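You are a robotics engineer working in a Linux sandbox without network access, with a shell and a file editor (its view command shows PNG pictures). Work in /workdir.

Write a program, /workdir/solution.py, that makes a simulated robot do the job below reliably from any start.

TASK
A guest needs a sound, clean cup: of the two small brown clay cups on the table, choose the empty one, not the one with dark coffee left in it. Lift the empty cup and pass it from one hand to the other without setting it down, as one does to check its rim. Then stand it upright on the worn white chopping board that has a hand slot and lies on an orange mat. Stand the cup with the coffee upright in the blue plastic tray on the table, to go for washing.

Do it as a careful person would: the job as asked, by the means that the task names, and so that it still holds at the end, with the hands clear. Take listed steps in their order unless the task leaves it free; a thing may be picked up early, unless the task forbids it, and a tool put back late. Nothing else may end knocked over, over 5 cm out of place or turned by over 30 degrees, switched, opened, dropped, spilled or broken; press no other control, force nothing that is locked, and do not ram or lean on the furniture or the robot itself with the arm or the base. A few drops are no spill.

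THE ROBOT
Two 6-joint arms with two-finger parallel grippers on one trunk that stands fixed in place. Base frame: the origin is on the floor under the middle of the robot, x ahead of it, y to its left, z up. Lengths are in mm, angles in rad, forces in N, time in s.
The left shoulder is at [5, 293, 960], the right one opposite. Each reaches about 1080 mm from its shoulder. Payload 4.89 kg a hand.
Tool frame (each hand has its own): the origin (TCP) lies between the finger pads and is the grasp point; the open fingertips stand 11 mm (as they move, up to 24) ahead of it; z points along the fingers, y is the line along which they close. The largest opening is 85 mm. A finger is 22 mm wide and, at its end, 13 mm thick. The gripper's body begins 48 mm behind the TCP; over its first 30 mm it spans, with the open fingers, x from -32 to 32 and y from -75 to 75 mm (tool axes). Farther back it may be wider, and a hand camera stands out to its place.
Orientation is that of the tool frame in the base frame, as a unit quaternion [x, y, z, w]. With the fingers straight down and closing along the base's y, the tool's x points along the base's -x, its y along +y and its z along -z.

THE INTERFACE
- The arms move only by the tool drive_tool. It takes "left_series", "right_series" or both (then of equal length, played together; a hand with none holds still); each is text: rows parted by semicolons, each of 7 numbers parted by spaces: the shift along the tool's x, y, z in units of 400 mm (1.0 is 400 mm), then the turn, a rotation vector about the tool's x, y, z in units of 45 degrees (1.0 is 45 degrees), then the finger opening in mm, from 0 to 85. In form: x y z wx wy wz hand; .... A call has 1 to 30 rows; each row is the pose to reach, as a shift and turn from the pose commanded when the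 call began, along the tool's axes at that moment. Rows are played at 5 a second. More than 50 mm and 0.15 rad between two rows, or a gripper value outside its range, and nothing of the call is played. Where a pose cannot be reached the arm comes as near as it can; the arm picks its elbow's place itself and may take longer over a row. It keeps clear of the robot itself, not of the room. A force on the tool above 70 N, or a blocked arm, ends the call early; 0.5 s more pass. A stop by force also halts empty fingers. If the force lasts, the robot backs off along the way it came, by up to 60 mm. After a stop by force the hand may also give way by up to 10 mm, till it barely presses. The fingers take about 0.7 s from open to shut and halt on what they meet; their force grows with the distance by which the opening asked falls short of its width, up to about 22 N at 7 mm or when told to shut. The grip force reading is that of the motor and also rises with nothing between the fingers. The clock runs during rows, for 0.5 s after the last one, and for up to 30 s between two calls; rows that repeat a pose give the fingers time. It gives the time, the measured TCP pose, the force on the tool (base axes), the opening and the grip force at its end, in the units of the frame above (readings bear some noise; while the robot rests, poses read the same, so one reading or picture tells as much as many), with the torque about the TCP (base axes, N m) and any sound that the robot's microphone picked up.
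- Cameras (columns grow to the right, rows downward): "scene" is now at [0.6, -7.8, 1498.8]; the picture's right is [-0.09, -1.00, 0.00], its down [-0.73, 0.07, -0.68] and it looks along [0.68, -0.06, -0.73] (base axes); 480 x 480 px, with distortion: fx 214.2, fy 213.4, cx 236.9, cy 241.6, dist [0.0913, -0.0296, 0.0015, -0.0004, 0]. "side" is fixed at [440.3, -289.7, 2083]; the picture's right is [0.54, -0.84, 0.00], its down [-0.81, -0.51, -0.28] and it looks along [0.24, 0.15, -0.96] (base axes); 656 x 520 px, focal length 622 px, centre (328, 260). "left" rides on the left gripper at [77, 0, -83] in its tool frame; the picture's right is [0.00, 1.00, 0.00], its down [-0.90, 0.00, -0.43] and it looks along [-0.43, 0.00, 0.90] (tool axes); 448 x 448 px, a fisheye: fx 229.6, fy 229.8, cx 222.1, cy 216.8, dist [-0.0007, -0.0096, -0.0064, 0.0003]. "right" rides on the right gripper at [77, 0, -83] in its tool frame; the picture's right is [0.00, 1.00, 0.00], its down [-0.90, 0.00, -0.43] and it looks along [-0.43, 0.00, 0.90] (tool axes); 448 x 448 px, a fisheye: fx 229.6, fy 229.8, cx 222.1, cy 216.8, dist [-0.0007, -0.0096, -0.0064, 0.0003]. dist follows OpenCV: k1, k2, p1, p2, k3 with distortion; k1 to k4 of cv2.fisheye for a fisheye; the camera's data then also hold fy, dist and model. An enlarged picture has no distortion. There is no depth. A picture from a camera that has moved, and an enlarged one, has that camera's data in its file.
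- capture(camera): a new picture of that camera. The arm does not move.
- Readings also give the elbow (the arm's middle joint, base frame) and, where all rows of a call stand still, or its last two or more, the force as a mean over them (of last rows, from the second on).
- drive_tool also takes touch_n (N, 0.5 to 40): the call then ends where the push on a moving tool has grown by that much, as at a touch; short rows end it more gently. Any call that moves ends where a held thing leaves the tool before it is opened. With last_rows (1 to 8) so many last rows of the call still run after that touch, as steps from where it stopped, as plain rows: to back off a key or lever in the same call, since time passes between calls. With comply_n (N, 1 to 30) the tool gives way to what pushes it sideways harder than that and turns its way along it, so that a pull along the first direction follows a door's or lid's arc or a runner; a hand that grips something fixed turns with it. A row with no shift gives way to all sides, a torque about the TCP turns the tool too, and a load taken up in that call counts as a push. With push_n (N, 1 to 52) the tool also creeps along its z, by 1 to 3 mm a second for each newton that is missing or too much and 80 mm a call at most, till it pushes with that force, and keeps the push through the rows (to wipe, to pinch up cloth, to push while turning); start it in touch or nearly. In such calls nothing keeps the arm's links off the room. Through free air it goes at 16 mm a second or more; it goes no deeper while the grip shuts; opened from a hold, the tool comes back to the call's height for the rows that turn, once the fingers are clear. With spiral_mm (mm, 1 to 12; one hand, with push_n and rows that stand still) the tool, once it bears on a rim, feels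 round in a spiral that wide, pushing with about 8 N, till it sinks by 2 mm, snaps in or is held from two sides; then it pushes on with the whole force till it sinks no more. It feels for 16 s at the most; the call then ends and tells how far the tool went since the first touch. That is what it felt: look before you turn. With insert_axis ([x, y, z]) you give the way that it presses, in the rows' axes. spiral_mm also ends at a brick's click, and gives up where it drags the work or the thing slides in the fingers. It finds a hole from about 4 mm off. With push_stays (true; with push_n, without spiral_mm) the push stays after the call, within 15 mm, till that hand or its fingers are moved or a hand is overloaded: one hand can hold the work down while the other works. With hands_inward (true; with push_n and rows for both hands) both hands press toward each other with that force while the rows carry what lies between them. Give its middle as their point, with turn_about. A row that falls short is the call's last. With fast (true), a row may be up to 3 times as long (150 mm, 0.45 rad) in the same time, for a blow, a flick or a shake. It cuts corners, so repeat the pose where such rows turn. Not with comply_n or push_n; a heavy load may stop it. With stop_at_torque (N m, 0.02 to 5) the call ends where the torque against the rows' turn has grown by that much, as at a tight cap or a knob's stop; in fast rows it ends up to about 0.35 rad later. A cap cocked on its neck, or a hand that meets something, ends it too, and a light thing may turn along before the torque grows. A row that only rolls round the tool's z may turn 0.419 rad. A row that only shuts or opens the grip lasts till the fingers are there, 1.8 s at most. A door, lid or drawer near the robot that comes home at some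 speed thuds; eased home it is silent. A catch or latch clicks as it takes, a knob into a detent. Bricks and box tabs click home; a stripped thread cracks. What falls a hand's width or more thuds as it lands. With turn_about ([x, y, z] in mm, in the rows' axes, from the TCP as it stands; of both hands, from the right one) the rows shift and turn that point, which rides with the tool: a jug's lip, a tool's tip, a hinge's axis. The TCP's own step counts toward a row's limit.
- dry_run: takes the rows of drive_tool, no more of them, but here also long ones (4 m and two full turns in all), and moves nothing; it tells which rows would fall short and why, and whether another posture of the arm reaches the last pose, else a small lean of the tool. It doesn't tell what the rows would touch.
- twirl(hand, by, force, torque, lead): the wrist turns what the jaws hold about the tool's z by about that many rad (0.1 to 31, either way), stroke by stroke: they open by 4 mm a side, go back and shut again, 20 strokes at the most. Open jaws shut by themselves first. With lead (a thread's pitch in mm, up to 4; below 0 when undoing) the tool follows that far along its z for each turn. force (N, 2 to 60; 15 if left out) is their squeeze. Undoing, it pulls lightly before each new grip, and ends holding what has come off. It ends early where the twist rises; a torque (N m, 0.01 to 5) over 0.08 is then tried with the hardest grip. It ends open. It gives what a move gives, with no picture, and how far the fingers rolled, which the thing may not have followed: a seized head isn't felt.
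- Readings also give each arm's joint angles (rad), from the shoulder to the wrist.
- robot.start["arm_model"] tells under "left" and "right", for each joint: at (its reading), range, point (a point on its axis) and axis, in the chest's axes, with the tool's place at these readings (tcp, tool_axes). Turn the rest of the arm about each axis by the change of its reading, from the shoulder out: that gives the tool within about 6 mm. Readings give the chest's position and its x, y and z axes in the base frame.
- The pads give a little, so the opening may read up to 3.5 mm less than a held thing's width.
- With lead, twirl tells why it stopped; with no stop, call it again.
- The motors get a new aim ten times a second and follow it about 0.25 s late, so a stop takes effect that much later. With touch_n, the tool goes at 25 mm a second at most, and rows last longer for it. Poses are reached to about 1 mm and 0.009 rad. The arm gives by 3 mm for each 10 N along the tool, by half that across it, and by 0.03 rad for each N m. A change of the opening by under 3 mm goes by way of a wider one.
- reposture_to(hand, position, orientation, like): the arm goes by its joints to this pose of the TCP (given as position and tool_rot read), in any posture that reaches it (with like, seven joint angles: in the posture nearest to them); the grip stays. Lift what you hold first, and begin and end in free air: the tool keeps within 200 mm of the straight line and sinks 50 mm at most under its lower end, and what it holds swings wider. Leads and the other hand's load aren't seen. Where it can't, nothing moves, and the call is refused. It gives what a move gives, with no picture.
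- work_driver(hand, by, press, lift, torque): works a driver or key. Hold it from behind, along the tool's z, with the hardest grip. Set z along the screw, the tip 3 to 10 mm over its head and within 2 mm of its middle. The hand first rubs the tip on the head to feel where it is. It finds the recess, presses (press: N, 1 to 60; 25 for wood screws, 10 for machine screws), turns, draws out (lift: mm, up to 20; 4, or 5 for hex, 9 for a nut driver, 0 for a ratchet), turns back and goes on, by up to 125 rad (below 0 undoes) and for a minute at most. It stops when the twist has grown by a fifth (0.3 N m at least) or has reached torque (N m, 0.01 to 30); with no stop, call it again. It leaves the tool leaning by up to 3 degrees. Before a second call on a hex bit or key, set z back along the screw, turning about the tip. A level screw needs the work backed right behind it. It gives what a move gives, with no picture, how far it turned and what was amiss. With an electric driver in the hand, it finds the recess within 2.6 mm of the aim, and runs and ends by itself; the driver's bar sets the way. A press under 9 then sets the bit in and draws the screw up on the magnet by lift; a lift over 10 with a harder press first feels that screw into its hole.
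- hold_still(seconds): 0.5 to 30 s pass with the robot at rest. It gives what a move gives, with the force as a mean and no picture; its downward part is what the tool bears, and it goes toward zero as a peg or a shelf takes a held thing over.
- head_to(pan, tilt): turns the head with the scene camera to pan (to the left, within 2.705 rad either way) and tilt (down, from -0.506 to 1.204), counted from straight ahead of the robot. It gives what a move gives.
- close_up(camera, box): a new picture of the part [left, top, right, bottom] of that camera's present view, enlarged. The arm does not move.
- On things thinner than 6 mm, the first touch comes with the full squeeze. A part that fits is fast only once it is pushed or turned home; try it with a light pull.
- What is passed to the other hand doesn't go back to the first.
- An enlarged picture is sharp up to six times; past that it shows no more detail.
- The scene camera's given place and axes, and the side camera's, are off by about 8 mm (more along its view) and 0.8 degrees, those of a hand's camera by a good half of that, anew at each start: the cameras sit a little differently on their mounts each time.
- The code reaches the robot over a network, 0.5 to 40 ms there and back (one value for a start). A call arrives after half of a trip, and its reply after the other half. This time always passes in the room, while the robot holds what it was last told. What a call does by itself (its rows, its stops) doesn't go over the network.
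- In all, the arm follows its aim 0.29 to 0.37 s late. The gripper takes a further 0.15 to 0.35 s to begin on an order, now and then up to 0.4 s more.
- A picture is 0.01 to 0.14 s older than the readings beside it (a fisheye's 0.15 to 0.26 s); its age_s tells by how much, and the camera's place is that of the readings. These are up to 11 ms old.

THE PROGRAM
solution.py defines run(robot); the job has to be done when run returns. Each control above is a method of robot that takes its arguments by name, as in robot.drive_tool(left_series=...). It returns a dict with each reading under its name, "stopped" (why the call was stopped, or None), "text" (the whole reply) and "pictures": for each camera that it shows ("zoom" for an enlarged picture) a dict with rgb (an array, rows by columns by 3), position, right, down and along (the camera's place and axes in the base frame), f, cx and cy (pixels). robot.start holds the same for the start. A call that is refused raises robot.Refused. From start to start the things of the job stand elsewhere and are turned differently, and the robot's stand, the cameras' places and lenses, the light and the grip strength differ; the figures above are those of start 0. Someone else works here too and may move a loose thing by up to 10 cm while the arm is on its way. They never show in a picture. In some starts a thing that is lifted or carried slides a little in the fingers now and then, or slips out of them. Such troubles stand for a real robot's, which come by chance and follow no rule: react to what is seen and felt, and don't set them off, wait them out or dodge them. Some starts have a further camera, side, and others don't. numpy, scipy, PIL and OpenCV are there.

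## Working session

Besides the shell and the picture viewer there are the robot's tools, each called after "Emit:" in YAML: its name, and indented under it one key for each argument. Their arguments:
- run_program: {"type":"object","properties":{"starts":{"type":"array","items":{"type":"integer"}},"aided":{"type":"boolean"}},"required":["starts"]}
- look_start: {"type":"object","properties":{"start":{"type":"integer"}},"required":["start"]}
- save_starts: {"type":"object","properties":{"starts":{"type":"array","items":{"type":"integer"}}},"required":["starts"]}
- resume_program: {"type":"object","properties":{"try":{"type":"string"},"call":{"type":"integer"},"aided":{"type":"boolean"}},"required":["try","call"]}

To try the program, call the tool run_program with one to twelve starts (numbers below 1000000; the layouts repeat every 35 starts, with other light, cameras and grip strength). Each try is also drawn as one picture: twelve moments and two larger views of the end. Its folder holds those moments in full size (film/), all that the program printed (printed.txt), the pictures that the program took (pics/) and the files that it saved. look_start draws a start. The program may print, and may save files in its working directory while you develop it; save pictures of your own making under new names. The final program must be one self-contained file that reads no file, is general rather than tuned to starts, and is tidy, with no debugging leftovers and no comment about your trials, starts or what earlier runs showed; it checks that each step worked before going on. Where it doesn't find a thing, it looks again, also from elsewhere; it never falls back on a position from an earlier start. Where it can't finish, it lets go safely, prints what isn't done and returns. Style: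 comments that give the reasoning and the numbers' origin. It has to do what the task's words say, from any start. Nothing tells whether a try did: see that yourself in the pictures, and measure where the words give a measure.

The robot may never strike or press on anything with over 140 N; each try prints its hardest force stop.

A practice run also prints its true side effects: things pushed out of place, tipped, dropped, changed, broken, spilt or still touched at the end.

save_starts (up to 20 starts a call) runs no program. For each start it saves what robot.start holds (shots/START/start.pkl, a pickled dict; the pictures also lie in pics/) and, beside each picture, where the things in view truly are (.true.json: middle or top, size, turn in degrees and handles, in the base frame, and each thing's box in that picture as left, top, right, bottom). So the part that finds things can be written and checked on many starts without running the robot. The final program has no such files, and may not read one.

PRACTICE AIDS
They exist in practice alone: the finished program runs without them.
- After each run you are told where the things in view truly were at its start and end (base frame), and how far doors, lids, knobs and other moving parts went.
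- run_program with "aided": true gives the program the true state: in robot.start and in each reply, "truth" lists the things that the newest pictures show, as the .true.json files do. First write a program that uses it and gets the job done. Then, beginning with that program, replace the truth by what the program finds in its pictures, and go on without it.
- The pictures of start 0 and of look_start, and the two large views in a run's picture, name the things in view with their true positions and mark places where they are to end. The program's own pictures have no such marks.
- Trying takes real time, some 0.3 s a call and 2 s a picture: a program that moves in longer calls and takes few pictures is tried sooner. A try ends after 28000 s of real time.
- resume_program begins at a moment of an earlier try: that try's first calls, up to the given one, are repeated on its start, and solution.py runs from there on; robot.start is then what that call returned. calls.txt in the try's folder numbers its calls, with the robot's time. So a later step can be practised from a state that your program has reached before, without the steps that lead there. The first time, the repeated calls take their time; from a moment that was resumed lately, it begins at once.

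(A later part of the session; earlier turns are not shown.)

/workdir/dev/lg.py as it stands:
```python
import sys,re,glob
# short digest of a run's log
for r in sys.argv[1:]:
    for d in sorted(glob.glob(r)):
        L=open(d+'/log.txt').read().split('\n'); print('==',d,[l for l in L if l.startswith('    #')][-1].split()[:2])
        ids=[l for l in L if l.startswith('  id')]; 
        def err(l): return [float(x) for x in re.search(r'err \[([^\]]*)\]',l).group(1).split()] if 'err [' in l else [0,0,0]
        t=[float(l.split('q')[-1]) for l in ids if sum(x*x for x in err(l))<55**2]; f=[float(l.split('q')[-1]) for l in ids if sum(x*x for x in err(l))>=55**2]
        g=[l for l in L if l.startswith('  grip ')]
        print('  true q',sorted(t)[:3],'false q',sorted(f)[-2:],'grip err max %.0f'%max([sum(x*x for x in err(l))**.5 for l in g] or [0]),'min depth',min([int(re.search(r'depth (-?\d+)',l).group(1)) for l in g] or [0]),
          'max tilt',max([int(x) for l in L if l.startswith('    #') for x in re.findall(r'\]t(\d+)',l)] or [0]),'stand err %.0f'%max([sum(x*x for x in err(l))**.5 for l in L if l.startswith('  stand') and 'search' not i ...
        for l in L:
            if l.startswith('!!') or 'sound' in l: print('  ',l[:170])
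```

Emit:
run_program:
  starts: [27,28,29,30,31,32,33,34]
  aided: true

```text
start 27: the program ran to its end; ended at 176 s after 108 calls; force stops 0; side effects: none; picture: runs/015_start27/film.png
truly, at the start (base frame, mm): clay salsa cup middle [714.0, 64.0, 926.0], turned -85.0 degrees; worn chopping board top [774.0, 373.0, 911.0], turned -93.0 degrees; clay salsa cup middle [780.0, -150.0, 926.0], turned -90.0 degrees; plastic tray middle [750.0, -410.0, 914.0], turned -90.0 degrees; worn chopping board middle [774.0, 373.0, 906.0], turned -93.0 degrees
truly, at the end (base frame, mm): clay salsa cup middle [776.0, 366.0, 937.0], turned -60.0 degrees; worn chopping board top [774.0, 373.0, 911.0], turned -93.0 degrees; clay salsa cup middle [754.0, -399.0, 930.0], turned -87.0 degrees; plastic tray middle [750.0, -410.0, 914.0], turned -90.0 degrees; non-slip mat middle [808.0, 488.0, 901.0], turned -85.0 degrees; worn chopping board middle [774.0, 373.0, 906.0], turned -93.0 degrees; fourth table drawer middle [784.0, -515.0, 782.0], slid to 0.0 (shut 0.0, open 330.0)
truly, parts that move: fourth table drawer slides from 0 (shut) to 330 (open) mm: 0 at the start, 0 to 0 on the way, 0 at the end; third table drawer slides from 0 (shut) to 330 (open) mm: 0 at the start, 0 to 0 on the way, 0 at the end; tortilla press lever turns from -1 (shut) to 112 (open) degrees: 112 at the start, 112 to 112 on the way, 112 at the end; second table drawer slides from 0 (shut) to 330 (open) mm: 0 at the start, 0 to 0 on the way, 0 at the end; kitchen timer dial turns from 0 (shut) to 355 (open) degrees: 0 at the start, 0 to 0 on the way, 0 at the end
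Setback: a move was stopped (stopped in row 9 (right hand): the held thing left the tool; the commanded pose is now the measured one)
Done.

start 28: the program ran to its end; ended at 180 s after 108 calls; force stops 0; side effects: none; picture: runs/015_start28/film.png
truly, at the start (base frame, mm): clay salsa cup middle [657.0, -13.0, 926.0], turned -8.0 degrees; worn chopping board top [724.0, 323.0, 911.0], turned -93.0 degrees; clay salsa cup middle [802.0, -161.0, 926.0], turned -89.0 degrees; plastic tray middle [700.0, -460.0, 914.0], turned -90.0 degrees; worn chopping board middle [724.0, 323.0, 906.0], turned -93.0 degrees; non-slip mat middle [758.0, 438.0, 901.0], turned -85.0 degrees
truly, at the end (base frame, mm): clay salsa cup middle [729.0, 320.0, 937.0], turned 22.0 degrees; worn chopping board top [724.0, 323.0, 911.0], turned -93.0 degrees; clay salsa cup middle [694.0, -460.0, 930.0], turned -90.0 degrees; plastic tray middle [700.0, -460.0, 914.0], turned -90.0 degrees; non-slip mat middle [758.0, 438.0, 901.0], turned -85.0 degrees; worn chopping board middle [724.0, 323.0, 906.0], turned -93.0 degrees; plum tomato middle [822.0, 734.0, 929.0]; fourth table drawer middle [734.0, -565.0, 782.0], slid to 0.0 (shut 0.0, open 330.0); second table drawer middle [734.0, 585.0, 782.0], slid to 0.0 (shut 0.0, open 330.0); plum tomato middle [808.0, 803.0, 930.0]
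truly, parts that move: fourth table drawer slides from 0 (shut) to 330 (open) mm: 0 at the start, 0 to 0 on the way, 0 at the end; second table drawer slides from 0 (shut) to 330 (open) mm: 0 at the start, 0 to 0 on the way, 0 at the end; third table drawer slides from 0 (shut) to 330 (open) mm: 0 at the start, 0 to 0 on the way, 0 at the end; tortilla press lever turns from -1 (shut) to 112 (open) degrees: 112 at the start, 112 to 112 on the way, 112 at the end; kitchen scale tare button slides from 0 (shut) to 2 (open) mm: -0 at the start, -0 to -0 on the way, -0 at the end; kitchen timer dial turns from 0 (shut) to 355 (open) degrees: 0 at the start, 0 to 0 on the way, 0 at the end
Setback: the cup has slid too far in the right hand
Done.

start 29: the program ran to its end; ended at 140 s after 90 calls; force stops 0; side effects: none; picture: runs/015_start29/film.png
truly, at the start (base frame, mm): clay salsa cup middle [654.0, 83.0, 926.0], turned -70.0 degrees; worn chopping board top [724.0, 423.0, 911.0], turned -93.0 degrees; clay salsa cup middle [707.0, -75.0, 926.0], turned -177.0 degrees; plastic tray middle [700.0, -360.0, 914.0], turned -90.0 degrees; worn chopping board middle [724.0, 423.0, 906.0], turned -93.0 degrees; tortilla press lever middle [970.0, -101.0, 1170.0], turned to 112.0 degrees (shut -1.0, open 112.0)
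truly, at the end (base frame, mm): clay salsa cup middle [726.0, 420.0, 937.0], turned -43.0 degrees; worn chopping board top [724.0, 423.0, 911.0], turned -93.0 degrees; clay salsa cup middle [698.0, -370.0, 930.0], turned -172.0 degrees; plastic tray middle [700.0, -360.0, 914.0], turned -90.0 degrees; worn chopping board middle [724.0, 423.0, 906.0], turned -93.0 degrees; non-slip mat middle [758.0, 538.0, 901.0], turned -85.0 degrees; fourth table drawer middle [734.0, -465.0, 782.0], slid to 0.0 (shut 0.0, open 330.0); kitchen timer dial middle [910.0, -620.0, 948.0], turned to 0.0 degrees (shut 0.0, open 355.0); second table drawer middle [734.0, 685.0, 782.0], slid to 0.0 (shut 0.0, open 330.0); kitchen timer middle [910.0, -620.0, 917.0], turned -90.0 degrees
truly, parts that move: tortilla press lever turns from -1 (shut) to 112 (open) degrees: 112 at the start, 112 to 112 on the way, 112 at the end; fourth table drawer slides from 0 (shut) to 330 (open) mm: 0 at the start, 0 to 0 on the way, 0 at the end; kitchen timer dial turns from 0 (shut) to 355 (open) degrees: 0 at the start, 0 to 0 on the way, 0 at the end; second table drawer slides from 0 (shut) to 330 (open) mm: 0 at the start, 0 to 0 on the way, 0 at the end; third table drawer slides from 0 (shut) to 330 (open) mm: 0 at the start, 0 to 0 on the way, 0 at the end
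Done.

start 30: the program ran to its end; ended at 140 s after 85 calls; force stops 0; side effects: none; picture: runs/015_start30/film.png
truly, at the start (base frame, mm): clay salsa cup middle [604.0, -9.0, 926.0], turned 130.0 degrees; worn chopping board top [724.0, 373.0, 911.0], turned -93.0 degrees; clay salsa cup middle [659.0, -167.0, 926.0], turned -47.0 degrees; plastic tray middle [675.0, -487.0, 914.0], turned 177.0 degrees; worn chopping board middle [724.0, 373.0, 906.0], turned -93.0 degrees; non-slip mat middle [758.0, 488.0, 901.0], turned -85.0 degrees; third table drawer middle [734.0, 60.0, 782.0], slid to 0.0 (shut 0.0, open 330.0)
truly, at the end (base frame, mm): clay salsa cup middle [723.0, 371.0, 937.0], turned 150.0 degrees; worn chopping board top [724.0, 373.0, 911.0], turned -93.0 degrees; clay salsa cup middle [684.0, -482.0, 930.0], turned -46.0 degrees; plastic tray middle [675.0, -487.0, 914.0], turned 177.0 degrees; non-slip mat middle [758.0, 488.0, 901.0], turned -85.0 degrees; worn chopping board middle [724.0, 373.0, 906.0], turned -93.0 degrees; fourth table drawer middle [734.0, -515.0, 782.0], slid to 0.0 (shut 0.0, open 330.0); second table drawer middle [734.0, 635.0, 782.0], slid to 0.0 (shut 0.0, open 330.0); plum tomato middle [822.0, 784.0, 929.0]; kitchen timer dial middle [910.0, -670.0, 948.0], turned to 0.0 degrees (shut 0.0, open 355.0)
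truly, parts that move: third table drawer slides from 0 (shut) to 330 (open) mm: 0 at the start, 0 to 0 on the way, 0 at the end; fourth table drawer slides from 0 (shut) to 330 (open) mm: 0 at the start, 0 to 0 on the way, 0 at the end; second table drawer slides from 0 (shut) to 330 (open) mm: 0 at the start, 0 to 0 on the way, 0 at the end; kitchen timer dial turns from 0 (shut) to 355 (open) degrees: 0 at the start, 0 to 0 on the way, 0 at the end; tortilla press lever turns from -1 (shut) to 112 (open) degrees: 112 at the start, 112 to 112 on the way, 112 at the end
Done.

start 31: the program ran to its end; ended at 138 s after 86 calls; force stops 0; side effects: none; picture: runs/015_start31/film.png
truly, at the start (base frame, mm): clay salsa cup middle [718.0, 20.0, 926.0], turned 75.0 degrees; worn chopping board top [724.0, 373.0, 911.0], turned -93.0 degrees; clay salsa cup middle [766.0, -158.0, 926.0], turned -19.0 degrees; plastic tray middle [700.0, -410.0, 914.0], turned -90.0 degrees; worn chopping board middle [724.0, 373.0, 906.0], turned -93.0 degrees; non-slip mat middle [758.0, 488.0, 901.0], turned -85.0 degrees
truly, at the end (base frame, mm): clay salsa cup middle [726.0, 379.0, 937.0], turned 105.0 degrees; worn chopping board top [724.0, 373.0, 911.0], turned -93.0 degrees; clay salsa cup middle [685.0, -402.0, 930.0], turned -17.0 degrees; plastic tray middle [700.0, -410.0, 914.0], turned -90.0 degrees; non-slip mat middle [758.0, 488.0, 901.0], turned -85.0 degrees; worn chopping board middle [724.0, 373.0, 906.0], turned -93.0 degrees; fourth table drawer middle [734.0, -515.0, 782.0], slid to 0.0 (shut 0.0, open 330.0); second table drawer middle [734.0, 635.0, 782.0], slid to 0.0 (shut 0.0, open 330.0); plum tomato middle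 [822.0, 784.0, 929.0]; kitchen timer dial middle [910.0, -670.0, 948.0], turned to 0.0 degrees (shut 0.0, open 355.0)
truly, parts that move: fourth table drawer slides from 0 (shut) to 330 (open) mm: 0 at the start, 0 to 0 on the way, 0 at the end; second table drawer slides from 0 (shut) to 330 (open) mm: 0 at the start, 0 to 0 on the way, 0 at the end; kitchen timer dial turns from 0 (shut) to 355 (open) degrees: 0 at the start, 0 to 0 on the way, 0 at the end; third table drawer slides from 0 (shut) to 330 (open) mm: 0 at the start, 0 to 0 on the way, 0 at the end; tortilla press lever turns from -1 (shut) to 112 (open) degrees: 112 at the start, 112 to 112 on the way, 112 at the end
Done.

start 32: the program ran to its end; ended at 137 s after 84 calls; force stops 0; side effects: none; picture: runs/015_start32/film.png
truly, at the start (base frame, mm): clay salsa cup middle [672.0, 73.0, 926.0], turned -12.0 degrees; worn chopping board top [674.0, 423.0, 911.0], turned -93.0 degrees; clay salsa cup middle [696.0, -71.0, 926.0], turned 88.0 degrees; plastic tray middle [650.0, -360.0, 914.0], turned -90.0 degrees; tortilla press lever middle [920.0, -101.0, 1170.0], turned to 112.0 degrees (shut -1.0, open 112.0); worn chopping board middle [674.0, 423.0, 906.0], turned -93.0 degrees; tortilla press middle [920.0, -321.0, 967.0], turned -90.0 degrees
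truly, at the end (base frame, mm): clay salsa cup middle [677.0, 422.0, 937.0], turned 32.0 degrees; worn chopping board top [674.0, 423.0, 911.0], turned -93.0 degrees; clay salsa cup middle [655.0, -356.0, 930.0], turned 89.0 degrees; plastic tray middle [650.0, -360.0, 914.0], turned -90.0 degrees; non-slip mat middle [708.0, 538.0, 901.0], turned -85.0 degrees; worn chopping board middle [674.0, 423.0, 906.0], turned -93.0 degrees; kitchen timer dial middle [860.0, -620.0, 948.0], turned to 0.0 degrees (shut 0.0, open 355.0); fourth table drawer middle [684.0, -465.0, 782.0], slid to 0.0 (shut 0.0, open 330.0); kitchen timer middle [860.0, -620.0, 917.0], turned -90.0 degrees; second table drawer middle [684.0, 685.0, 782.0], slid to 0.0 (shut 0.0, open 330.0); plum tomato middle [772.0, 834.0, 929.0]
truly, parts that move: tortilla press lever turns from -1 (shut) to 112 (open) degrees: 112 at the start, 112 to 112 on the way, 112 at the end; kitchen timer dial turns from 0 (shut) to 355 (open) degrees: 0 at the start, 0 to 0 on the way, 0 at the end; fourth table drawer slides from 0 (shut) to 330 (open) mm: 0 at the start, 0 to 0 on the way, 0 at the end; second table drawer slides from 0 (shut) to 330 (open) mm: 0 at the start, 0 to 0 on the way, 0 at the end; third table drawer slides from 0 (shut) to 330 (open) mm: 0 at the start, 0 to 0 on the way, 0 at the end
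Done.

start 33: the program ran to its end; ended at 181 s after 121 calls; force stops 0; side effects: none; picture: runs/015_start33/film.png
truly, at the start (base frame, mm): clay salsa cup middle [696.0, 117.0, 926.0], turned 88.0 degrees; worn chopping board top [724.0, 423.0, 911.0], turned -93.0 degrees; clay salsa cup middle [805.0, -45.0, 926.0], turned -99.0 degrees; plastic tray middle [678.0, -341.0, 914.0], turned -82.0 degrees; worn chopping board middle [724.0, 423.0, 906.0], turned -93.0 degrees
truly, at the end (base frame, mm): clay salsa cup middle [725.0, 420.0, 937.0], turned 113.0 degrees; worn chopping board top [724.0, 423.0, 911.0], turned -93.0 degrees; clay salsa cup middle [675.0, -338.0, 930.0], turned -97.0 degrees; plastic tray middle [678.0, -341.0, 914.0], turned -82.0 degrees; worn chopping board middle [724.0, 423.0, 906.0], turned -93.0 degrees; non-slip mat middle [758.0, 538.0, 901.0], turned -85.0 degrees; fourth table drawer middle [734.0, -465.0, 782.0], slid to 0.0 (shut 0.0, open 330.0); kitchen timer dial middle [910.0, -620.0, 948.0], turned to 0.0 degrees (shut 0.0, open 355.0); second table drawer middle [734.0, 685.0, 782.0], slid to 0.0 (shut 0.0, open 330.0); kitchen timer middle [910.0, -620.0, 917.0], turned -90.0 degrees
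truly, parts that move: fourth table drawer slides from 0 (shut) to 330 (open) mm: 0 at the start, 0 to 0 on the way, 0 at the end; kitchen timer dial turns from 0 (shut) to 355 (open) degrees: 0 at the start, 0 to 0 on the way, 0 at the end; second table drawer slides from 0 (shut) to 330 (open) mm: 0 at the start, 0 to 0 on the way, 0 at the end; third table drawer slides from 0 (shut) to 330 (open) mm: 0 at the start, 0 to 0 on the way, 0 at the end; tortilla press lever turns from -1 (shut) to 112 (open) degrees: 112 at the start, 112 to 112 on the way, 112 at the end; kitchen scale tare button slides from 0 (shut) to 2 (open) mm: -0 at the start, -0 to -0 on the way, -0 at the end
Setback: a move was stopped (stopped in row 10 (right hand): the held thing left the tool; the commanded pose is now the measured one)
Done.

start 34: the program ran to its end; ended at 141 s after 92 calls; force stops 0; side effects: none; picture: runs/015_start34/film.png
truly, at the start (base frame, mm): clay salsa cup middle [625.0, 14.0, 926.0], turned 25.0 degrees; worn chopping board top [724.0, 373.0, 911.0], turned -93.0 degrees; clay salsa cup middle [810.0, -19.0, 926.0], turned -16.0 degrees; plastic tray middle [680.0, -315.0, 914.0], turned 88.0 degrees; worn chopping board middle [724.0, 373.0, 906.0], turned -93.0 degrees; non-slip mat middle [758.0, 488.0, 901.0], turned -85.0 degrees
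truly, at the end (base frame, mm): clay salsa cup middle [719.0, 376.0, 937.0], turned 56.0 degrees; worn chopping board top [724.0, 373.0, 911.0], turned -93.0 degrees; clay salsa cup middle [676.0, -311.0, 930.0], turned -14.0 degrees; plastic tray middle [680.0, -315.0, 914.0], turned 88.0 degrees; non-slip mat middle [758.0, 488.0, 901.0], turned -85.0 degrees; worn chopping board middle [724.0, 373.0, 906.0], turned -93.0 degrees; fourth table drawer middle [734.0, -515.0, 782.0], slid to 0.0 (shut 0.0, open 330.0); second table drawer middle [734.0, 635.0, 782.0], slid to 0.0 (shut 0.0, open 330.0); plum tomato middle [822.0, 784.0, 929.0]; kitchen timer dial middle [910.0, -670.0, 948.0], turned to 0.0 degrees (shut 0.0, open 355.0)
truly, parts that move: fourth table drawer slides from 0 (shut) to 330 (open) mm: 0 at the start, 0 to 0 on the way, 0 at the end; second table drawer slides from 0 (shut) to 330 (open) mm: 0 at the start, 0 to 0 on the way, 0 at the end; kitchen timer dial turns from 0 (shut) to 355 (open) degrees: 0 at the start, 0 to 0 on the way, 0 at the end; third table drawer slides from 0 (shut) to 330 (open) mm: 0 at the start, 0 to 0 on the way, 0 at the end; tortilla press lever turns from -1 (shut) to 112 (open) degrees: 112 at the start, 112 to 112 on the way, 112 at the end; kitchen scale tare button slides from 0 (shut) to 2 (open) mm: -0 at the start, -0 to -0 on the way, -0 at the end
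Done.
```

```bash
cd /workdir; python dev/lg.py 'runs/015_*'
```

```text
== runs/015_start27 ['#103', 't173.7']
  true q [0.65, 0.66, 0.68] false q [] grip err max 6 min depth 23 max tilt 3 stand err 12
   !! pick a move was stopped (stopped in row 9 (right hand): the held thing left the tool; the commanded pose is now the measured one)
== runs/015_start28 ['#103', 't177.1']
  true q [0.31, 0.41, 0.42] false q [0.37, 0.41] grip err max 3 min depth 8 max tilt 5 stand err 8
   !! pick the cup has slid too far in the right hand
== runs/015_start29 ['#85', 't137.7']
  true q [0.37, 0.41, 0.66] false q [] grip err max 6 min depth 23 max tilt 5 stand err 10
== runs/015_start30 ['#80', 't137.1']
  true q [0.68, 0.69, 0.72] false q [] grip err max 3 min depth 23 max tilt 5 stand err 10
== runs/015_start31 ['#81', 't135.6']
  true q [0.61, 0.61, 0.66] false q [0.53, 0.55] grip err max 5 min depth 19 max tilt 3 stand err 19
== runs/015_start32 ['#79', 't134.1']
  true q [0.6, 0.71, 0.72] false q [0.38, 0.44] grip err max 4 min depth 20 max tilt 3 stand err 8
== runs/015_start33 ['#116', 't178.3']
  true q [0.27, 0.29, 0.51] false q [0.43, 0.57] grip err max 6 min depth 18 max tilt 5 stand err 7
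   !! deliver a move was stopped (stopped in row 10 (right hand): the held thing left the tool; the commanded pose is now the measured one)
== runs/015_start34 ['#87', 't138.4']
  true q [0.56, 0.58, 0.59] false q [0.37, 0.4] grip err max 3 min depth 23 max tilt 3 stand err 13
```

```bash
cd /workdir; grep -n -B12 -A42 -m1 'held thing left' runs/015_start33/log.txt | cut -c1-170; echo; grep -n -B3 -A10 -m1 'held thing left' runs/015_start27/log.txt | cut -c1-170
```

```text
94-    #73 t104.8 r[738 -42 997] w32.1 g0 F[ 0.2 -0.6 -0.2] [725, 420, 937]t0 [805, -45, 926]t0   
95-  id empty cup [918.5  16.4 949. ] err [113.5  61.4   0. ] tilt 0.0/0 q0.43
96-  id coffee cup [801.7 -44.1 949. ] err [-3.3  0.9  0. ] tilt 0.0/0 q0.64
97-> take right
98-    #75 t108.7 r[752 -45 951] w32.1 g0 F[-0.1 -0.3  0.4] [725, 420, 937]t0 [805, -45, 926]t0 touch  
99-    #76 t110.2 r[754 -44 952] w32.1 g0 F[-0.7  1.2  0.6] [725, 420, 937]t0 [805, -45, 926]t0   
100-    #77 t112.6 r[754 -44 952] w7.1 g24 F[1.5 0.1 1.2] [725, 420, 937]t0 [803, -44, 927]t2   
101-    #78 t114.0 r[754 -44 966] w7.1 g24 F[ 1.3  0.2 -2.1] [725, 420, 937]t0 [804, -44, 940]t1   
102-  grip right 1 err [ 0.3  1.3 -3.2] tilt 1.9/1 depth 18 ['0.55', '0.65']
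103-> deliver right coffee cup
104-  grip right 1 err [ 0.3  1.3 -3.2] tilt 1.9/1 depth 18 ['0.62', '0.63']
105-  stand tray [ 672.7 -339.5  929. ] err [-5.3  1.5] q0.16 0.11
106:    #81 t118.0 r[654 -45 971] w0.0 g19 F[-0.4  0.5 -0.3] [725, 420, 937]t0 [749, -44, 926]t0  stopped in row 10 (right hand): the held thing left the tool; the comman
107-!! deliver a move was stopped (stopped in row 10 (right hand): the held thing left the tool; the commanded pose is now the measured one)
108-> free_hands
109-    #82 t119.5  [725, 420, 937]t0 [749, -44, 926]t0   
110-    #83 t121.9 r[654 -45 971] w32.2 g0 F[ 0.2  0.7 -0.2] [725, 420, 937]t0 [749, -44, 926]t0   
111-    #84 t124.3 r[ 630  -45 1043] w32.2 g0 F[ 0.4  0.7 -0.8] [725, 420, 937]t0 [749, -44, 926]t0   
112-> survey
113-    #85 t129.2 l[ 541  540 1150] w31.6 g0 F[ 0.1 -0.4 -0.7] r[ 540 -540 1148] w32.2 g0 F[-0.9  0.   0. ] [725, 420, 937]t0 [749, -44, 926]t0   
114-    #86 t130.2  [725, 420, 937]t0 [749, -44, 926]t0   
115-  stand chopping board [727.5 436.6 911. ] err [ 3.5 13.6] q0.97 search
116-  stand tray [ 678.3 -336.4  929. ] err [0.3 4.6] q0.66 search
117-  id empty cup [728.9 432.7 960. ] err [ 3.9 12.7  0. ] tilt 0.0/0 q0.84
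118-  id coffee cup [756.  -37.4 949. ] err [7.  6.6 0. ] tilt 0.0/0 q0.70
119-  stand tray [ 672.3 -337.2  929. ] err [-5.7  3.8] q0.57 0.52
120-  stand chopping board [727.1 419.1 911. ] err [ 3.1 -3.9] q0.74 0.73
121-  surveyed [('empty cup', 'err [ 3.5 -4.6  0. ] tilt 0.0/0'), ('coffee cup', 'err [ 3.2 -0.6  0. ] tilt 0.0/0')]
122-> pick right coffee cup 0.0 15.0
123-  bearing -180
124-    #93 t137.9 r[ 666  -46 1057] w32.2 g0 F[ 1.2 -1.2  0.1] [725, 420, 937]t0 [749, -44, 926]t0   
125-  id coffee cup [746.6 -42.4 949. ] err [-2.4  1.6  0. ] tilt 0.0/0 q0.85
126-  id empty cup [897.6  16.2 949. ] err [148.6  60.2   0. ] tilt 0.0/0 q0.28
127-    #95 t140.0 r[682 -42 999] w32.2 g0 F[ 0.4 -0.8 -1.2] [725, 420, 937]t0 [749, -44, 926]t0   
128-  id coffee cup [745.5 -42.2 949. ] err [-3.5  1.8  0. ] tilt 0.0/0 q0.70
129-  id empty cup [902.2  26.5 949. ] err [153.2  70.5   0. ] tilt 0.0/0 q0.57
130-> take right
131-    #97 t144.1 r[699 -42 950] w32.2 g0 F[-0.1  0.2 -0.2] [725, 420, 937]t0 [749, -44, 926]t0 touch  
132-    #98 t145.5 r[697 -42 951] w32.2 g0 F[ 0.3  0.2 -0.6] [725, 420, 937]t0 [749, -44, 926]t0   
133-    #99 t147.9 r[697 -42 952] w6.9 g24 F[2.5 0.3 2.4] [725, 420, 937]t0 [747, -43, 927]t2   
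134-    #100 t149.4 r[695 -43 965] w6.9 g24 F[-0.4  0.  -3.1] [725, 420, 937]t0 [745, -43, 939]t1   
135-  grip right 1 err [-1.1  0.6 -0.7] tilt 0.3/1 depth 23 ['0.80', '0.77']
136-> deliver right coffee cup
137-  grip right 1 err [-1.1  0.6 -0.7] tilt 0.3/1 depth 23 ['0.79', '0.78']
138-  stand tray [ 672.3 -337.2  929. ] err [-5.7  3.8] q0.13 0.07
139-    #103 t152.8 r[654 -43 968] w6.9 g24 F[ 0.2  0.6 -3.1] [725, 420, 937]t0 [704, -44, 942]t1   
140-  grip right 1 err [-1.4  0.4 -0.5] tilt 0.3/1 depth 23 ['0.81', '0.81']
141-  stand tray [ 672.3 -337.2  929. ] err [-5.7  3.8] q0.18 0.17
142-    #105 t155.6 r[649 -96 968] w6.9 g24 F[-0.9 -0.7 -2.7] [725, 420, 937]t0 [699, -97, 942]t1   
143-  grip right 1 err [-1.3  0.4 -0.7] tilt 0.1/1 depth 23 ['0.69', '0.68']
144-  stand tray [ 672.3 -337.2  929. ] err [-5.7  3.8] q0.22 0.21
145-    #107 t160.4 r[ 629 -278  970] w6.9 g24 F[ 0.   0.3 -2.8] [725, 420, 937]t0 [679, -279, 944]t1   
146-  grip right 1 err [-1.2  0.8 -0.5] tilt 0.1/1 depth 23 ['0.92', '0.89']
147-  stand tray [ 672.3 -337.2  929. ] err [-5.7  3.8] q0.49 0.48
148-    #109 t163.5 r[ 623 -337  973] w6.9 g24 F[ 0.5 -0.3 -3.7] [725, 420, 937]t0 [673, -338, 947]t1   

28-    #21 t26.1 r[623  30 944] w32.0 g0 F[-0.2  0.   0. ] [652, 70, 926]t0 [780, -150, 926]t0 touch  
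29-    #22 t27.6 r[622  31 944] w32.0 g0 F[ 0.9 -0.9 -0.8] [652, 70, 926]t0 [780, -150, 926]t0   
30-    #23 t30.1 r[622  31 945] w6.8 g33 F[0.8 0.2 2.5] [649, 69, 927]t3 [780, -150, 926]t0   
31:    #24 t32.8 r[ 622   31 1009] w0.0 g26 F[-0.4  0.2  0. ] [637, 49, 926]t0 [780, -150, 926]t0  stopped in row 9 (right hand): the held thing left the tool; the comman
32-!! pick a move was stopped (stopped in row 9 (right hand): the held thing left the tool; the commanded pose is now the measured one)
33-> free_hands
34-    #25 t34.3  [637, 49, 926]t0 [780, -150, 926]t0   
35-    #26 t36.8 r[ 622   31 1009] w32.0 g0 F[-0.2  0.8  0.3] [637, 49, 926]t0 [780, -150, 926]t0   
36-    #27 t39.4 r[ 590   21 1078] w32.0 g0 F[-0.9 -0.1  0.3] [637, 49, 926]t0 [780, -150, 926]t0   
37-> survey
38-    #28 t44.7 l[ 540  540 1151] w85.2 g0 F[-0.6  0.1  0.9] r[ 539 -540 1150] w32.0 g0 F[-0.1 -0.1  0.1] [637, 49, 926]t0 [780, -150, 926]t0   
39-    #29 t45.7  [637, 49, 926]t0 [780, -150, 926]t0   
40-  stand chopping board [776.7 358.  911. ] err [  2.7 -15. ] q1.00 search
41-  stand tray [ 774.  -442.6  929. ] err [ 24.  -32.6] q0.60 search
```

Emit:
run_program:
  starts: [35,36,37,38,39,40,41,42,43,44,45,46]
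  aided: true

```text
start 35: the program ran to its end; ended at 136 s after 89 calls; force stops 0; side effects: none; picture: runs/016_start35/film.png
truly, at the start (base frame, mm): clay salsa cup middle [651.0, -51.0, 926.0], turned -130.0 degrees; worn chopping board top [724.0, 323.0, 911.0], turned -93.0 degrees; clay salsa cup middle [779.0, -209.0, 926.0], turned -175.0 degrees; plastic tray middle [700.0, -460.0, 914.0], turned -90.0 degrees; worn chopping board middle [724.0, 323.0, 906.0], turned -93.0 degrees; non-slip mat middle [758.0, 438.0, 901.0], turned -85.0 degrees; third table drawer middle [734.0, 10.0, 782.0], slid to 0.0 (shut 0.0, open 330.0)
truly, at the end (base frame, mm): clay salsa cup middle [720.0, 326.0, 937.0], turned -103.0 degrees; worn chopping board top [724.0, 323.0, 911.0], turned -93.0 degrees; clay salsa cup middle [703.0, -450.0, 930.0], turned -177.0 degrees; plastic tray middle [700.0, -460.0, 914.0], turned -90.0 degrees; non-slip mat middle [758.0, 438.0, 901.0], turned -85.0 degrees; worn chopping board middle [724.0, 323.0, 906.0], turned -93.0 degrees; plum tomato middle [822.0, 734.0, 929.0]; fourth table drawer middle [734.0, -565.0, 782.0], slid to 0.0 (shut 0.0, open 330.0); second table drawer middle [734.0, 585.0, 782.0], slid to 0.0 (shut 0.0, open 330.0); plum tomato middle [808.0, 803.0, 930.0]
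truly, parts that move: third table drawer slides from 0 (shut) to 330 (open) mm: 0 at the start, 0 to 0 on the way, 0 at the end; fourth table drawer slides from 0 (shut) to 330 (open) mm: 0 at the start, 0 to 0 on the way, 0 at the end; second table drawer slides from 0 (shut) to 330 (open) mm: 0 at the start, 0 to 0 on the way, 0 at the end; tortilla press lever turns from -1 (shut) to 112 (open) degrees: 112 at the start, 112 to 112 on the way, 112 at the end; kitchen timer dial turns from 0 (shut) to 355 (open) degrees: 0 at the start, 0 to 0 on the way, 0 at the end
Done.

start 36: the program ran to its end; ended at 140 s after 89 calls; force stops 0; side effects: none; picture: runs/016_start36/film.png
truly, at the start (base frame, mm): clay salsa cup middle [657.0, 38.0, 926.0], turned -138.0 degrees; worn chopping board top [674.0, 373.0, 911.0], turned -93.0 degrees; clay salsa cup middle [743.0, -123.0, 926.0], turned -88.0 degrees; plastic tray middle [621.0, -563.0, 914.0], turned -95.0 degrees; worn chopping board middle [674.0, 373.0, 906.0], turned -93.0 degrees; tortilla press lever middle [920.0, -151.0, 1170.0], turned to 112.0 degrees (shut -1.0, open 112.0); non-slip mat middle [708.0, 488.0, 901.0], turned -85.0 degrees
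truly, at the end (base frame, mm): clay salsa cup middle [676.0, 372.0, 937.0], turned -111.0 degrees; worn chopping board top [674.0, 373.0, 911.0], turned -93.0 degrees; clay salsa cup middle [618.0, -569.0, 930.0], turned -84.0 degrees; plastic tray middle [621.0, -563.0, 914.0], turned -95.0 degrees; non-slip mat middle [708.0, 488.0, 901.0], turned -85.0 degrees; worn chopping board middle [674.0, 373.0, 906.0], turned -93.0 degrees; fourth table drawer middle [684.0, -515.0, 782.0], slid to 0.0 (shut 0.0, open 330.0); kitchen timer dial middle [860.0, -670.0, 948.0], turned to 0.0 degrees (shut 0.0, open 355.0); plum tomato middle [772.0, 784.0, 929.0]; second table drawer middle [684.0, 635.0, 782.0], slid to 0.0 (shut 0.0, open 330.0); kitchen timer middle [860.0, -670.0, 917.0], turned -90.0 degrees; plum tomato middle [758.0, 853.0, 930.0]
truly, parts that move: tortilla press lever turns from -1 (shut) to 112 (open) degrees: 112 at the start, 112 to 112 on the way, 112 at the end; fourth table drawer slides from 0 (shut) to 330 (open) mm: 0 at the start, 0 to 0 on the way, 0 at the end; kitchen timer dial turns from 0 (shut) to 355 (open) degrees: 0 at the start, 0 to 0 on the way, 0 at the end; second table drawer slides from 0 (shut) to 330 (open) mm: 0 at the start, 0 to 0 on the way, 0 at the end; third table drawer slides from 0 (shut) to 330 (open) mm: 0 at the start, 0 to 0 on the way, 0 at the end
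Done.

start 37: the program ran to its end; ended at 136 s after 87 calls; force stops 0; side effects: none; picture: runs/016_start37/film.png
truly, at the start (base frame, mm): clay salsa cup middle [648.0, 65.0, 926.0], turned 26.0 degrees; worn chopping board top [774.0, 423.0, 911.0], turned -93.0 degrees; clay salsa cup middle [679.0, -117.0, 926.0], turned 118.0 degrees; plastic tray middle [750.0, -360.0, 914.0], turned -90.0 degrees; worn chopping board middle [774.0, 423.0, 906.0], turned -93.0 degrees
truly, at the end (base frame, mm): clay salsa cup middle [773.0, 430.0, 937.0], turned 82.0 degrees; worn chopping board top [774.0, 423.0, 911.0], turned -93.0 degrees; clay salsa cup middle [758.0, -361.0, 930.0], turned 122.0 degrees; plastic tray middle [750.0, -360.0, 914.0], turned -90.0 degrees; worn chopping board middle [774.0, 423.0, 906.0], turned -93.0 degrees; non-slip mat middle [808.0, 538.0, 901.0], turned -85.0 degrees; fourth table drawer middle [784.0, -465.0, 782.0], slid to 0.0 (shut 0.0, open 330.0)
truly, parts that move: fourth table drawer slides from 0 (shut) to 330 (open) mm: 0 at the start, 0 to 0 on the way, 0 at the end; third table drawer slides from 0 (shut) to 330 (open) mm: 0 at the start, 0 to 0 on the way, 0 at the end; tortilla press lever turns from -1 (shut) to 112 (open) degrees: 112 at the start, 112 to 112 on the way, 112 at the end; second table drawer slides from 0 (shut) to 330 (open) mm: 0 at the start, 0 to 0 on the way, 0 at the end; kitchen timer dial turns from 0 (shut) to 355 (open) degrees: 0 at the start, 0 to 0 on the way, 0 at the end
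Done.

start 38: the program ran to its end; ended at 139 s after 91 calls; force stops 0; side effects: none; picture: runs/016_start38/film.png
truly, at the start (base frame, mm): clay salsa cup middle [722.0, -42.0, 926.0], turned 124.0 degrees; worn chopping board top [724.0, 323.0, 911.0], turned -93.0 degrees; clay salsa cup middle [759.0, -218.0, 926.0], turned -42.0 degrees; plastic tray middle [700.0, -460.0, 914.0], turned -90.0 degrees; tortilla press lever middle [970.0, -201.0, 1170.0], turned to 112.0 degrees (shut -1.0, open 112.0); tortilla press middle [970.0, -421.0, 967.0], turned -90.0 degrees; worn chopping board middle [724.0, 323.0, 906.0], turned -93.0 degrees; fourth table drawer middle [734.0, -565.0, 782.0], slid to 0.0 (shut 0.0, open 330.0)
truly, at the end (base frame, mm): clay salsa cup middle [729.0, 322.0, 937.0], turned 151.0 degrees; worn chopping board top [724.0, 323.0, 911.0], turned -93.0 degrees; clay salsa cup middle [690.0, -457.0, 930.0], turned -42.0 degrees; plastic tray middle [700.0, -460.0, 914.0], turned -90.0 degrees; non-slip mat middle [758.0, 438.0, 901.0], turned -85.0 degrees; worn chopping board middle [724.0, 323.0, 906.0], turned -93.0 degrees; plum tomato middle [822.0, 734.0, 929.0]; fourth table drawer middle [734.0, -565.0, 782.0], slid to 0.0 (shut 0.0, open 330.0); second table drawer middle [734.0, 585.0, 782.0], slid to 0.0 (shut 0.0, open 330.0); plum tomato middle [808.0, 803.0, 930.0]
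truly, parts that move: tortilla press lever turns from -1 (shut) to 112 (open) degrees: 112 at the start, 112 to 112 on the way, 112 at the end; fourth table drawer slides from 0 (shut) to 330 (open) mm: 0 at the start, 0 to 0 on the way, 0 at the end; second table drawer slides from 0 (shut) to 330 (open) mm: 0 at the start, 0 to 0 on the way, 0 at the end; third table drawer slides from 0 (shut) to 330 (open) mm: 0 at the start, 0 to 0 on the way, 0 at the end; kitchen timer dial turns from 0 (shut) to 355 (open) degrees: 0 at the start, 0 to 0 on the way, 0 at the end
Done.

start 39: the program ran to its end; ended at 143 s after 92 calls; force stops 0; side effects: none; picture: runs/016_start39/film.png
truly, at the start (base frame, mm): clay salsa cup middle [608.0, -76.0, 926.0], turned -173.0 degrees; worn chopping board top [724.0, 373.0, 911.0], turned -93.0 degrees; clay salsa cup middle [767.0, -109.0, 926.0], turned 72.0 degrees; plastic tray middle [670.0, -377.0, 914.0], turned 0.0 degrees; worn chopping board middle [724.0, 373.0, 906.0], turned -93.0 degrees; third table drawer middle [734.0, 60.0, 782.0], slid to 0.0 (shut 0.0, open 330.0)
truly, at the end (base frame, mm): clay salsa cup middle [725.0, 370.0, 937.0], turned -149.0 degrees; worn chopping board top [724.0, 373.0, 911.0], turned -93.0 degrees; clay salsa cup middle [657.0, -384.0, 930.0], turned 74.0 degrees; plastic tray middle [670.0, -377.0, 914.0], turned 0.0 degrees; non-slip mat middle [758.0, 488.0, 901.0], turned -85.0 degrees; worn chopping board middle [724.0, 373.0, 906.0], turned -93.0 degrees; fourth table drawer middle [734.0, -515.0, 782.0], slid to 0.0 (shut 0.0, open 330.0); second table drawer middle [734.0, 635.0, 782.0], slid to 0.0 (shut 0.0, open 330.0); plum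 tomato middle [822.0, 784.0, 929.0]; kitchen timer dial middle [910.0, -670.0, 948.0], turned to 0.0 degrees (shut 0.0, open 355.0)
truly, parts that move: third table drawer slides from 0 (shut) to 330 (open) mm: 0 at the start, 0 to 0 on the way, 0 at the end; fourth table drawer slides from 0 (shut) to 330 (open) mm: 0 at the start, 0 to 0 on the way, 0 at the end; second table drawer slides from 0 (shut) to 330 (open) mm: 0 at the start, 0 to 0 on the way, 0 at the end; kitchen timer dial turns from 0 (shut) to 355 (open) degrees: 0 at the start, 0 to 0 on the way, 0 at the end; tortilla press lever turns from -1 (shut) to 112 (open) degrees: 112 at the start, 112 to 112 on the way, 112 at the end
Done.

start 40: the program ran to its end; ended at 139 s after 90 calls; force stops 0; side effects: none; picture: runs/016_start40/film.png
truly, at the start (base frame, mm): clay salsa cup middle [650.0, -74.0, 926.0], turned -115.0 degrees; worn chopping board top [774.0, 423.0, 911.0], turned -93.0 degrees; clay salsa cup middle [811.0, -119.0, 926.0], turned 4.0 degrees; plastic tray middle [720.0, -364.0, 914.0], turned -90.0 degrees; worn chopping board middle [774.0, 423.0, 906.0], turned -93.0 degrees
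truly, at the end (base frame, mm): clay salsa cup middle [773.0, 424.0, 937.0], turned -96.0 degrees; worn chopping board top [774.0, 423.0, 911.0], turned -93.0 degrees; clay salsa cup middle [725.0, -352.0, 930.0], turned 8.0 degrees; plastic tray middle [720.0, -364.0, 914.0], turned -90.0 degrees; worn chopping board middle [774.0, 423.0, 906.0], turned -93.0 degrees; non-slip mat middle [808.0, 538.0, 901.0], turned -85.0 degrees; fourth table drawer middle [784.0, -465.0, 782.0], slid to 0.0 (shut 0.0, open 330.0)
truly, parts that move: fourth table drawer slides from 0 (shut) to 330 (open) mm: 0 at the start, 0 to 0 on the way, 0 at the end; third table drawer slides from 0 (shut) to 330 (open) mm: 0 at the start, 0 to 0 on the way, 0 at the end; tortilla press lever turns from -1 (shut) to 112 (open) degrees: 112 at the start, 112 to 112 on the way, 112 at the end; second table drawer slides from 0 (shut) to 330 (open) mm: 0 at the start, 0 to 0 on the way, 0 at the end; kitchen timer dial turns from 0 (shut) to 355 (open) degrees: 0 at the start, 0 to 0 on the way, 0 at the end
Done.

start 41: the program ran to its end; ended at 143 s after 88 calls; force stops 0; side effects: none; picture: runs/016_start41/film.png
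truly, at the start (base frame, mm): clay salsa cup middle [548.0, 20.0, 926.0], turned 24.0 degrees; worn chopping board top [674.0, 373.0, 911.0], turned -93.0 degrees; clay salsa cup middle [705.0, -129.0, 926.0], turned -129.0 degrees; plastic tray middle [617.0, -481.0, 914.0], turned 6.0 degrees; worn chopping board middle [674.0, 373.0, 906.0], turned -93.0 degrees; third table drawer middle [684.0, 60.0, 782.0], slid to 0.0 (shut 0.0, open 330.0); tortilla press lever middle [920.0, -151.0, 1170.0], turned to 112.0 degrees (shut -1.0, open 112.0)
truly, at the end (base frame, mm): clay salsa cup middle [667.0, 370.0, 937.0], turned 54.0 degrees; worn chopping board top [674.0, 373.0, 911.0], turned -93.0 degrees; clay salsa cup middle [623.0, -475.0, 930.0], turned -129.0 degrees; plastic tray middle [617.0, -481.0, 914.0], turned 6.0 degrees; non-slip mat middle [708.0, 488.0, 901.0], turned -85.0 degrees; worn chopping board middle [674.0, 373.0, 906.0], turned -93.0 degrees; fourth table drawer middle [684.0, -515.0, 782.0], slid to 0.0 (shut 0.0, open 330.0); kitchen timer dial middle [860.0, -670.0, 948.0], turned to 0.0 degrees (shut 0.0, open 355.0); plum tomato middle [772.0, 784.0, 929.0]; second table drawer middle [684.0, 635.0, 782.0], slid to 0.0 (shut 0.0, open 330.0); kitchen timer middle [860.0, -670.0, 917.0], turned -90.0 degrees; plum tomato middle [758.0, 853.0, 930.0]
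truly, parts that move: third table drawer slides from 0 (shut) to 330 (open) mm: 0 at the start, 0 to 0 on the way, 0 at the end; tortilla press lever turns from -1 (shut) to 112 (open) degrees: 112 at the start, 112 to 112 on the way, 112 at the end; fourth table drawer slides from 0 (shut) to 330 (open) mm: 0 at the start, 0 to 0 on the way, 0 at the end; kitchen timer dial turns from 0 (shut) to 355 (open) degrees: 0 at the start, 0 to 0 on the way, 0 at the end; second table drawer slides from 0 (shut) to 330 (open) mm: 0 at the start, 0 to 0 on the way, 0 at the end
Done.

start 42: the program ran to its end; ended at 140 s after 89 calls; force stops 0; side effects: none; picture: runs/016_start42/film.png
truly, at the start (base frame, mm): clay salsa cup middle [604.0, 45.0, 926.0], turned -42.0 degrees; worn chopping board top [724.0, 373.0, 911.0], turned -93.0 degrees; clay salsa cup middle [797.0, -23.0, 926.0], turned -108.0 degrees; plastic tray middle [685.0, -361.0, 914.0], turned -1.0 degrees; worn chopping board middle [724.0, 373.0, 906.0], turned -93.0 degrees; tortilla press lever middle [970.0, -151.0, 1170.0], turned to 112.0 degrees (shut -1.0, open 112.0)
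truly, at the end (base frame, mm): clay salsa cup middle [716.0, 378.0, 937.0], turned -20.0 degrees; worn chopping board top [724.0, 373.0, 911.0], turned -93.0 degrees; clay salsa cup middle [666.0, -366.0, 930.0], turned -107.0 degrees; plastic tray middle [685.0, -361.0, 914.0], turned -1.0 degrees; non-slip mat middle [758.0, 488.0, 901.0], turned -85.0 degrees; worn chopping board middle [724.0, 373.0, 906.0], turned -93.0 degrees; fourth table drawer middle [734.0, -515.0, 782.0], slid to 0.0 (shut 0.0, open 330.0); second table drawer middle [734.0, 635.0, 782.0], slid to 0.0 (shut 0.0, open 330.0); plum tomato middle [822.0, 784.0, 929.0]; kitchen timer dial middle [910.0, -670.0, 948.0], turned to 0.0 degrees (shut 0.0, open 355.0)
truly, parts that move: tortilla press lever turns from -1 (shut) to 112 (open) degrees: 112 at the start, 112 to 112 on the way, 112 at the end; fourth table drawer slides from 0 (shut) to 330 (open) mm: 0 at the start, 0 to 0 on the way, 0 at the end; second table drawer slides from 0 (shut) to 330 (open) mm: 0 at the start, 0 to 0 on the way, 0 at the end; kitchen timer dial turns from 0 (shut) to 355 (open) degrees: 0 at the start, 0 to 0 on the way, 0 at the end; third table drawer slides from 0 (shut) to 330 (open) mm: 0 at the start, 0 to 0 on the way, 0 at the end; kitchen scale tare button slides from 0 (shut) to 2 (open) mm: -0 at the start, -0 to -0 on the way, -0 at the end
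Done.

start 43: the program ran to its end; ended at 139 s after 87 calls; force stops 0; side effects: none; picture: runs/016_start43/film.png
truly, at the start (base frame, mm): clay salsa cup middle [549.0, -65.0, 926.0], turned 113.0 degrees; worn chopping board top [674.0, 323.0, 911.0], turned -93.0 degrees; clay salsa cup middle [583.0, -204.0, 926.0], turned -3.0 degrees; plastic tray middle [635.0, -585.0, 914.0], turned 85.0 degrees
truly, at the end (base frame, mm): clay salsa cup middle [670.0, 331.0, 937.0], turned 142.0 degrees; worn chopping board top [674.0, 323.0, 911.0], turned -93.0 degrees; clay salsa cup middle [639.0, -578.0, 930.0], turned 2.0 degrees; plastic tray middle [635.0, -585.0, 914.0], turned 85.0 degrees; non-slip mat middle [708.0, 438.0, 901.0], turned -85.0 degrees; worn chopping board middle [674.0, 323.0, 906.0], turned -93.0 degrees; plum tomato middle [772.0, 734.0, 929.0]; fourth table drawer middle [684.0, -565.0, 782.0], slid to 0.0 (shut 0.0, open 330.0); second table drawer middle [684.0, 585.0, 782.0], slid to 0.0 (shut 0.0, open 330.0); plum tomato middle [758.0, 803.0, 930.0]; kitchen timer dial middle [860.0, -720.0, 948.0], turned to 0.0 degrees (shut 0.0, open 355.0); kitchen timer middle [860.0, -720.0, 917.0], turned -90.0 degrees
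truly, parts that move: fourth table drawer slides from 0 (shut) to 330 (open) mm: 0 at the start, 0 to 0 on the way, 0 at the end; second table drawer slides from 0 (shut) to 330 (open) mm: 0 at the start, 0 to 0 on the way, 0 at the end; kitchen timer dial turns from 0 (shut) to 355 (open) degrees: 0 at the start, 0 to 0 on the way, 0 at the end; third table drawer slides from 0 (shut) to 330 (open) mm: 0 at the start, 0 to 0 on the way, 0 at the end; tortilla press lever turns from -1 (shut) to 112 (open) degrees: 112 at the start, 112 to 112 on the way, 112 at the end
Done.

start 44: the program ran to its end; ended at 133 s after 84 calls; force stops 0; side effects: none; picture: runs/016_start44/film.png
truly, at the start (base frame, mm): clay salsa cup middle [680.0, 18.0, 926.0], turned -163.0 degrees; worn chopping board top [724.0, 373.0, 911.0], turned -93.0 degrees; clay salsa cup middle [730.0, -150.0, 926.0], turned -90.0 degrees; plastic tray middle [660.0, -401.0, 914.0], turned -91.0 degrees
truly, at the end (base frame, mm): clay salsa cup middle [726.0, 373.0, 937.0], turned -130.0 degrees; worn chopping board top [724.0, 373.0, 911.0], turned -93.0 degrees; clay salsa cup middle [658.0, -402.0, 930.0], turned -83.0 degrees; plastic tray middle [660.0, -401.0, 914.0], turned -91.0 degrees; non-slip mat middle [758.0, 488.0, 901.0], turned -85.0 degrees; worn chopping board middle [724.0, 373.0, 906.0], turned -93.0 degrees; fourth table drawer middle [734.0, -515.0, 782.0], slid to 0.0 (shut 0.0, open 330.0); second table drawer middle [734.0, 635.0, 782.0], slid to 0.0 (shut 0.0, open 330.0); plum tomato middle [822.0, 784.0, 929.0]; kitchen timer dial middle [910.0, -670.0, 948.0], turned to 0.0 degrees (shut 0.0, open 355.0)
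truly, parts that move: fourth table drawer slides from 0 (shut) to 330 (open) mm: 0 at the start, 0 to 0 on the way, 0 at the end; second table drawer slides from 0 (shut) to 330 (open) mm: 0 at the start, 0 to 0 on the way, 0 at the end; kitchen timer dial turns from 0 (shut) to 355 (open) degrees: 0 at the start, 0 to 0 on the way, 0 at the end; third table drawer slides from 0 (shut) to 330 (open) mm: 0 at the start, 0 to 0 on the way, 0 at the end; tortilla press lever turns from -1 (shut) to 112 (open) degrees: 112 at the start, 112 to 112 on the way, 112 at the end
Done.

start 45: the program ran to its end; ended at 144 s after 95 calls; force stops 0; side effects: none; picture: runs/016_start45/film.png
truly, at the start (base frame, mm): clay salsa cup middle [632.0, 23.0, 926.0], turned -121.0 degrees; worn chopping board top [724.0, 373.0, 911.0], turned -93.0 degrees; clay salsa cup middle [798.0, -72.0, 926.0], turned -81.0 degrees; plastic tray middle [700.0, -410.0, 914.0], turned -90.0 degrees
truly, at the end (base frame, mm): clay salsa cup middle [725.0, 369.0, 937.0], turned -92.0 degrees; worn chopping board top [724.0, 373.0, 911.0], turned -93.0 degrees; clay salsa cup middle [695.0, -412.0, 930.0], turned -84.0 degrees; plastic tray middle [700.0, -410.0, 914.0], turned -90.0 degrees; non-slip mat middle [758.0, 488.0, 901.0], turned -85.0 degrees; worn chopping board middle [724.0, 373.0, 906.0], turned -93.0 degrees; fourth table drawer middle [734.0, -515.0, 782.0], slid to 0.0 (shut 0.0, open 330.0); second table drawer middle [734.0, 635.0, 782.0], slid to 0.0 (shut 0.0, open 330.0); plum tomato middle [822.0, 784.0, 929.0]; kitchen timer dial middle [910.0, -670.0, 948.0], turned to 0.0 degrees (shut 0.0, open 355.0)
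truly, parts that move: fourth table drawer slides from 0 (shut) to 330 (open) mm: 0 at the start, 0 to 0 on the way, 0 at the end; second table drawer slides from 0 (shut) to 330 (open) mm: 0 at the start, 0 to 0 on the way, 0 at the end; kitchen timer dial turns from 0 (shut) to 355 (open) degrees: 0 at the start, 0 to 0 on the way, 0 at the end; third table drawer slides from 0 (shut) to 330 (open) mm: 0 at the start, 0 to 0 on the way, 0 at the end; tortilla press lever turns from -1 (shut) to 112 (open) degrees: 112 at the start, 112 to 112 on the way, 112 at the end; kitchen scale tare button slides from 0 (shut) to 2 (open) mm: -0 at the start, -0 to -0 on the way, -0 at the end
Done.

start 46: the program ran to its end; ended at 175 s after 126 calls; force stops 0; side effects: none; picture: runs/016_start46/film.png
truly, at the start (base frame, mm): clay salsa cup middle [712.0, -26.0, 926.0], turned 4.0 degrees; worn chopping board top [724.0, 373.0, 911.0], turned -93.0 degrees; clay salsa cup middle [751.0, -149.0, 926.0], turned 173.0 degrees; plastic tray middle [700.0, -410.0, 914.0], turned -90.0 degrees; worn chopping board middle [724.0, 373.0, 906.0], turned -93.0 degrees; third table drawer middle [734.0, 60.0, 782.0], slid to 0.0 (shut 0.0, open 330.0)
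truly, at the end (base frame, mm): clay salsa cup middle [725.0, 373.0, 937.0], turned 29.0 degrees; worn chopping board top [724.0, 373.0, 911.0], turned -93.0 degrees; clay salsa cup middle [691.0, -409.0, 930.0], turned 174.0 degrees; plastic tray middle [700.0, -410.0, 914.0], turned -90.0 degrees; non-slip mat middle [758.0, 488.0, 901.0], turned -85.0 degrees; worn chopping board middle [724.0, 373.0, 906.0], turned -93.0 degrees; fourth table drawer middle [734.0, -515.0, 782.0], slid to 0.0 (shut 0.0, open 330.0); second table drawer middle [734.0, 635.0, 782.0], slid to 0.0 (shut 0.0, open 330.0); plum tomato middle [822.0, 784.0, 929.0]; kitchen timer dial middle [910.0, -670.0, 948.0], turned to 0.0 degrees (shut 0.0, open 355.0)
truly, parts that move: third table drawer slides from 0 (shut) to 330 (open) mm: 0 at the start, 0 to 0 on the way, 0 at the end; fourth table drawer slides from 0 (shut) to 330 (open) mm: 0 at the start, 0 to 0 on the way, 0 at the end; second table drawer slides from 0 (shut) to 330 (open) mm: 0 at the start, 0 to 0 on the way, 0 at the end; kitchen timer dial turns from 0 (shut) to 355 (open) degrees: 0 at the start, 0 to 0 on the way, 0 at the end; tortilla press lever turns from -1 (shut) to 112 (open) degrees: 112 at the start, 112 to 112 on the way, 112 at the end
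Done.
```

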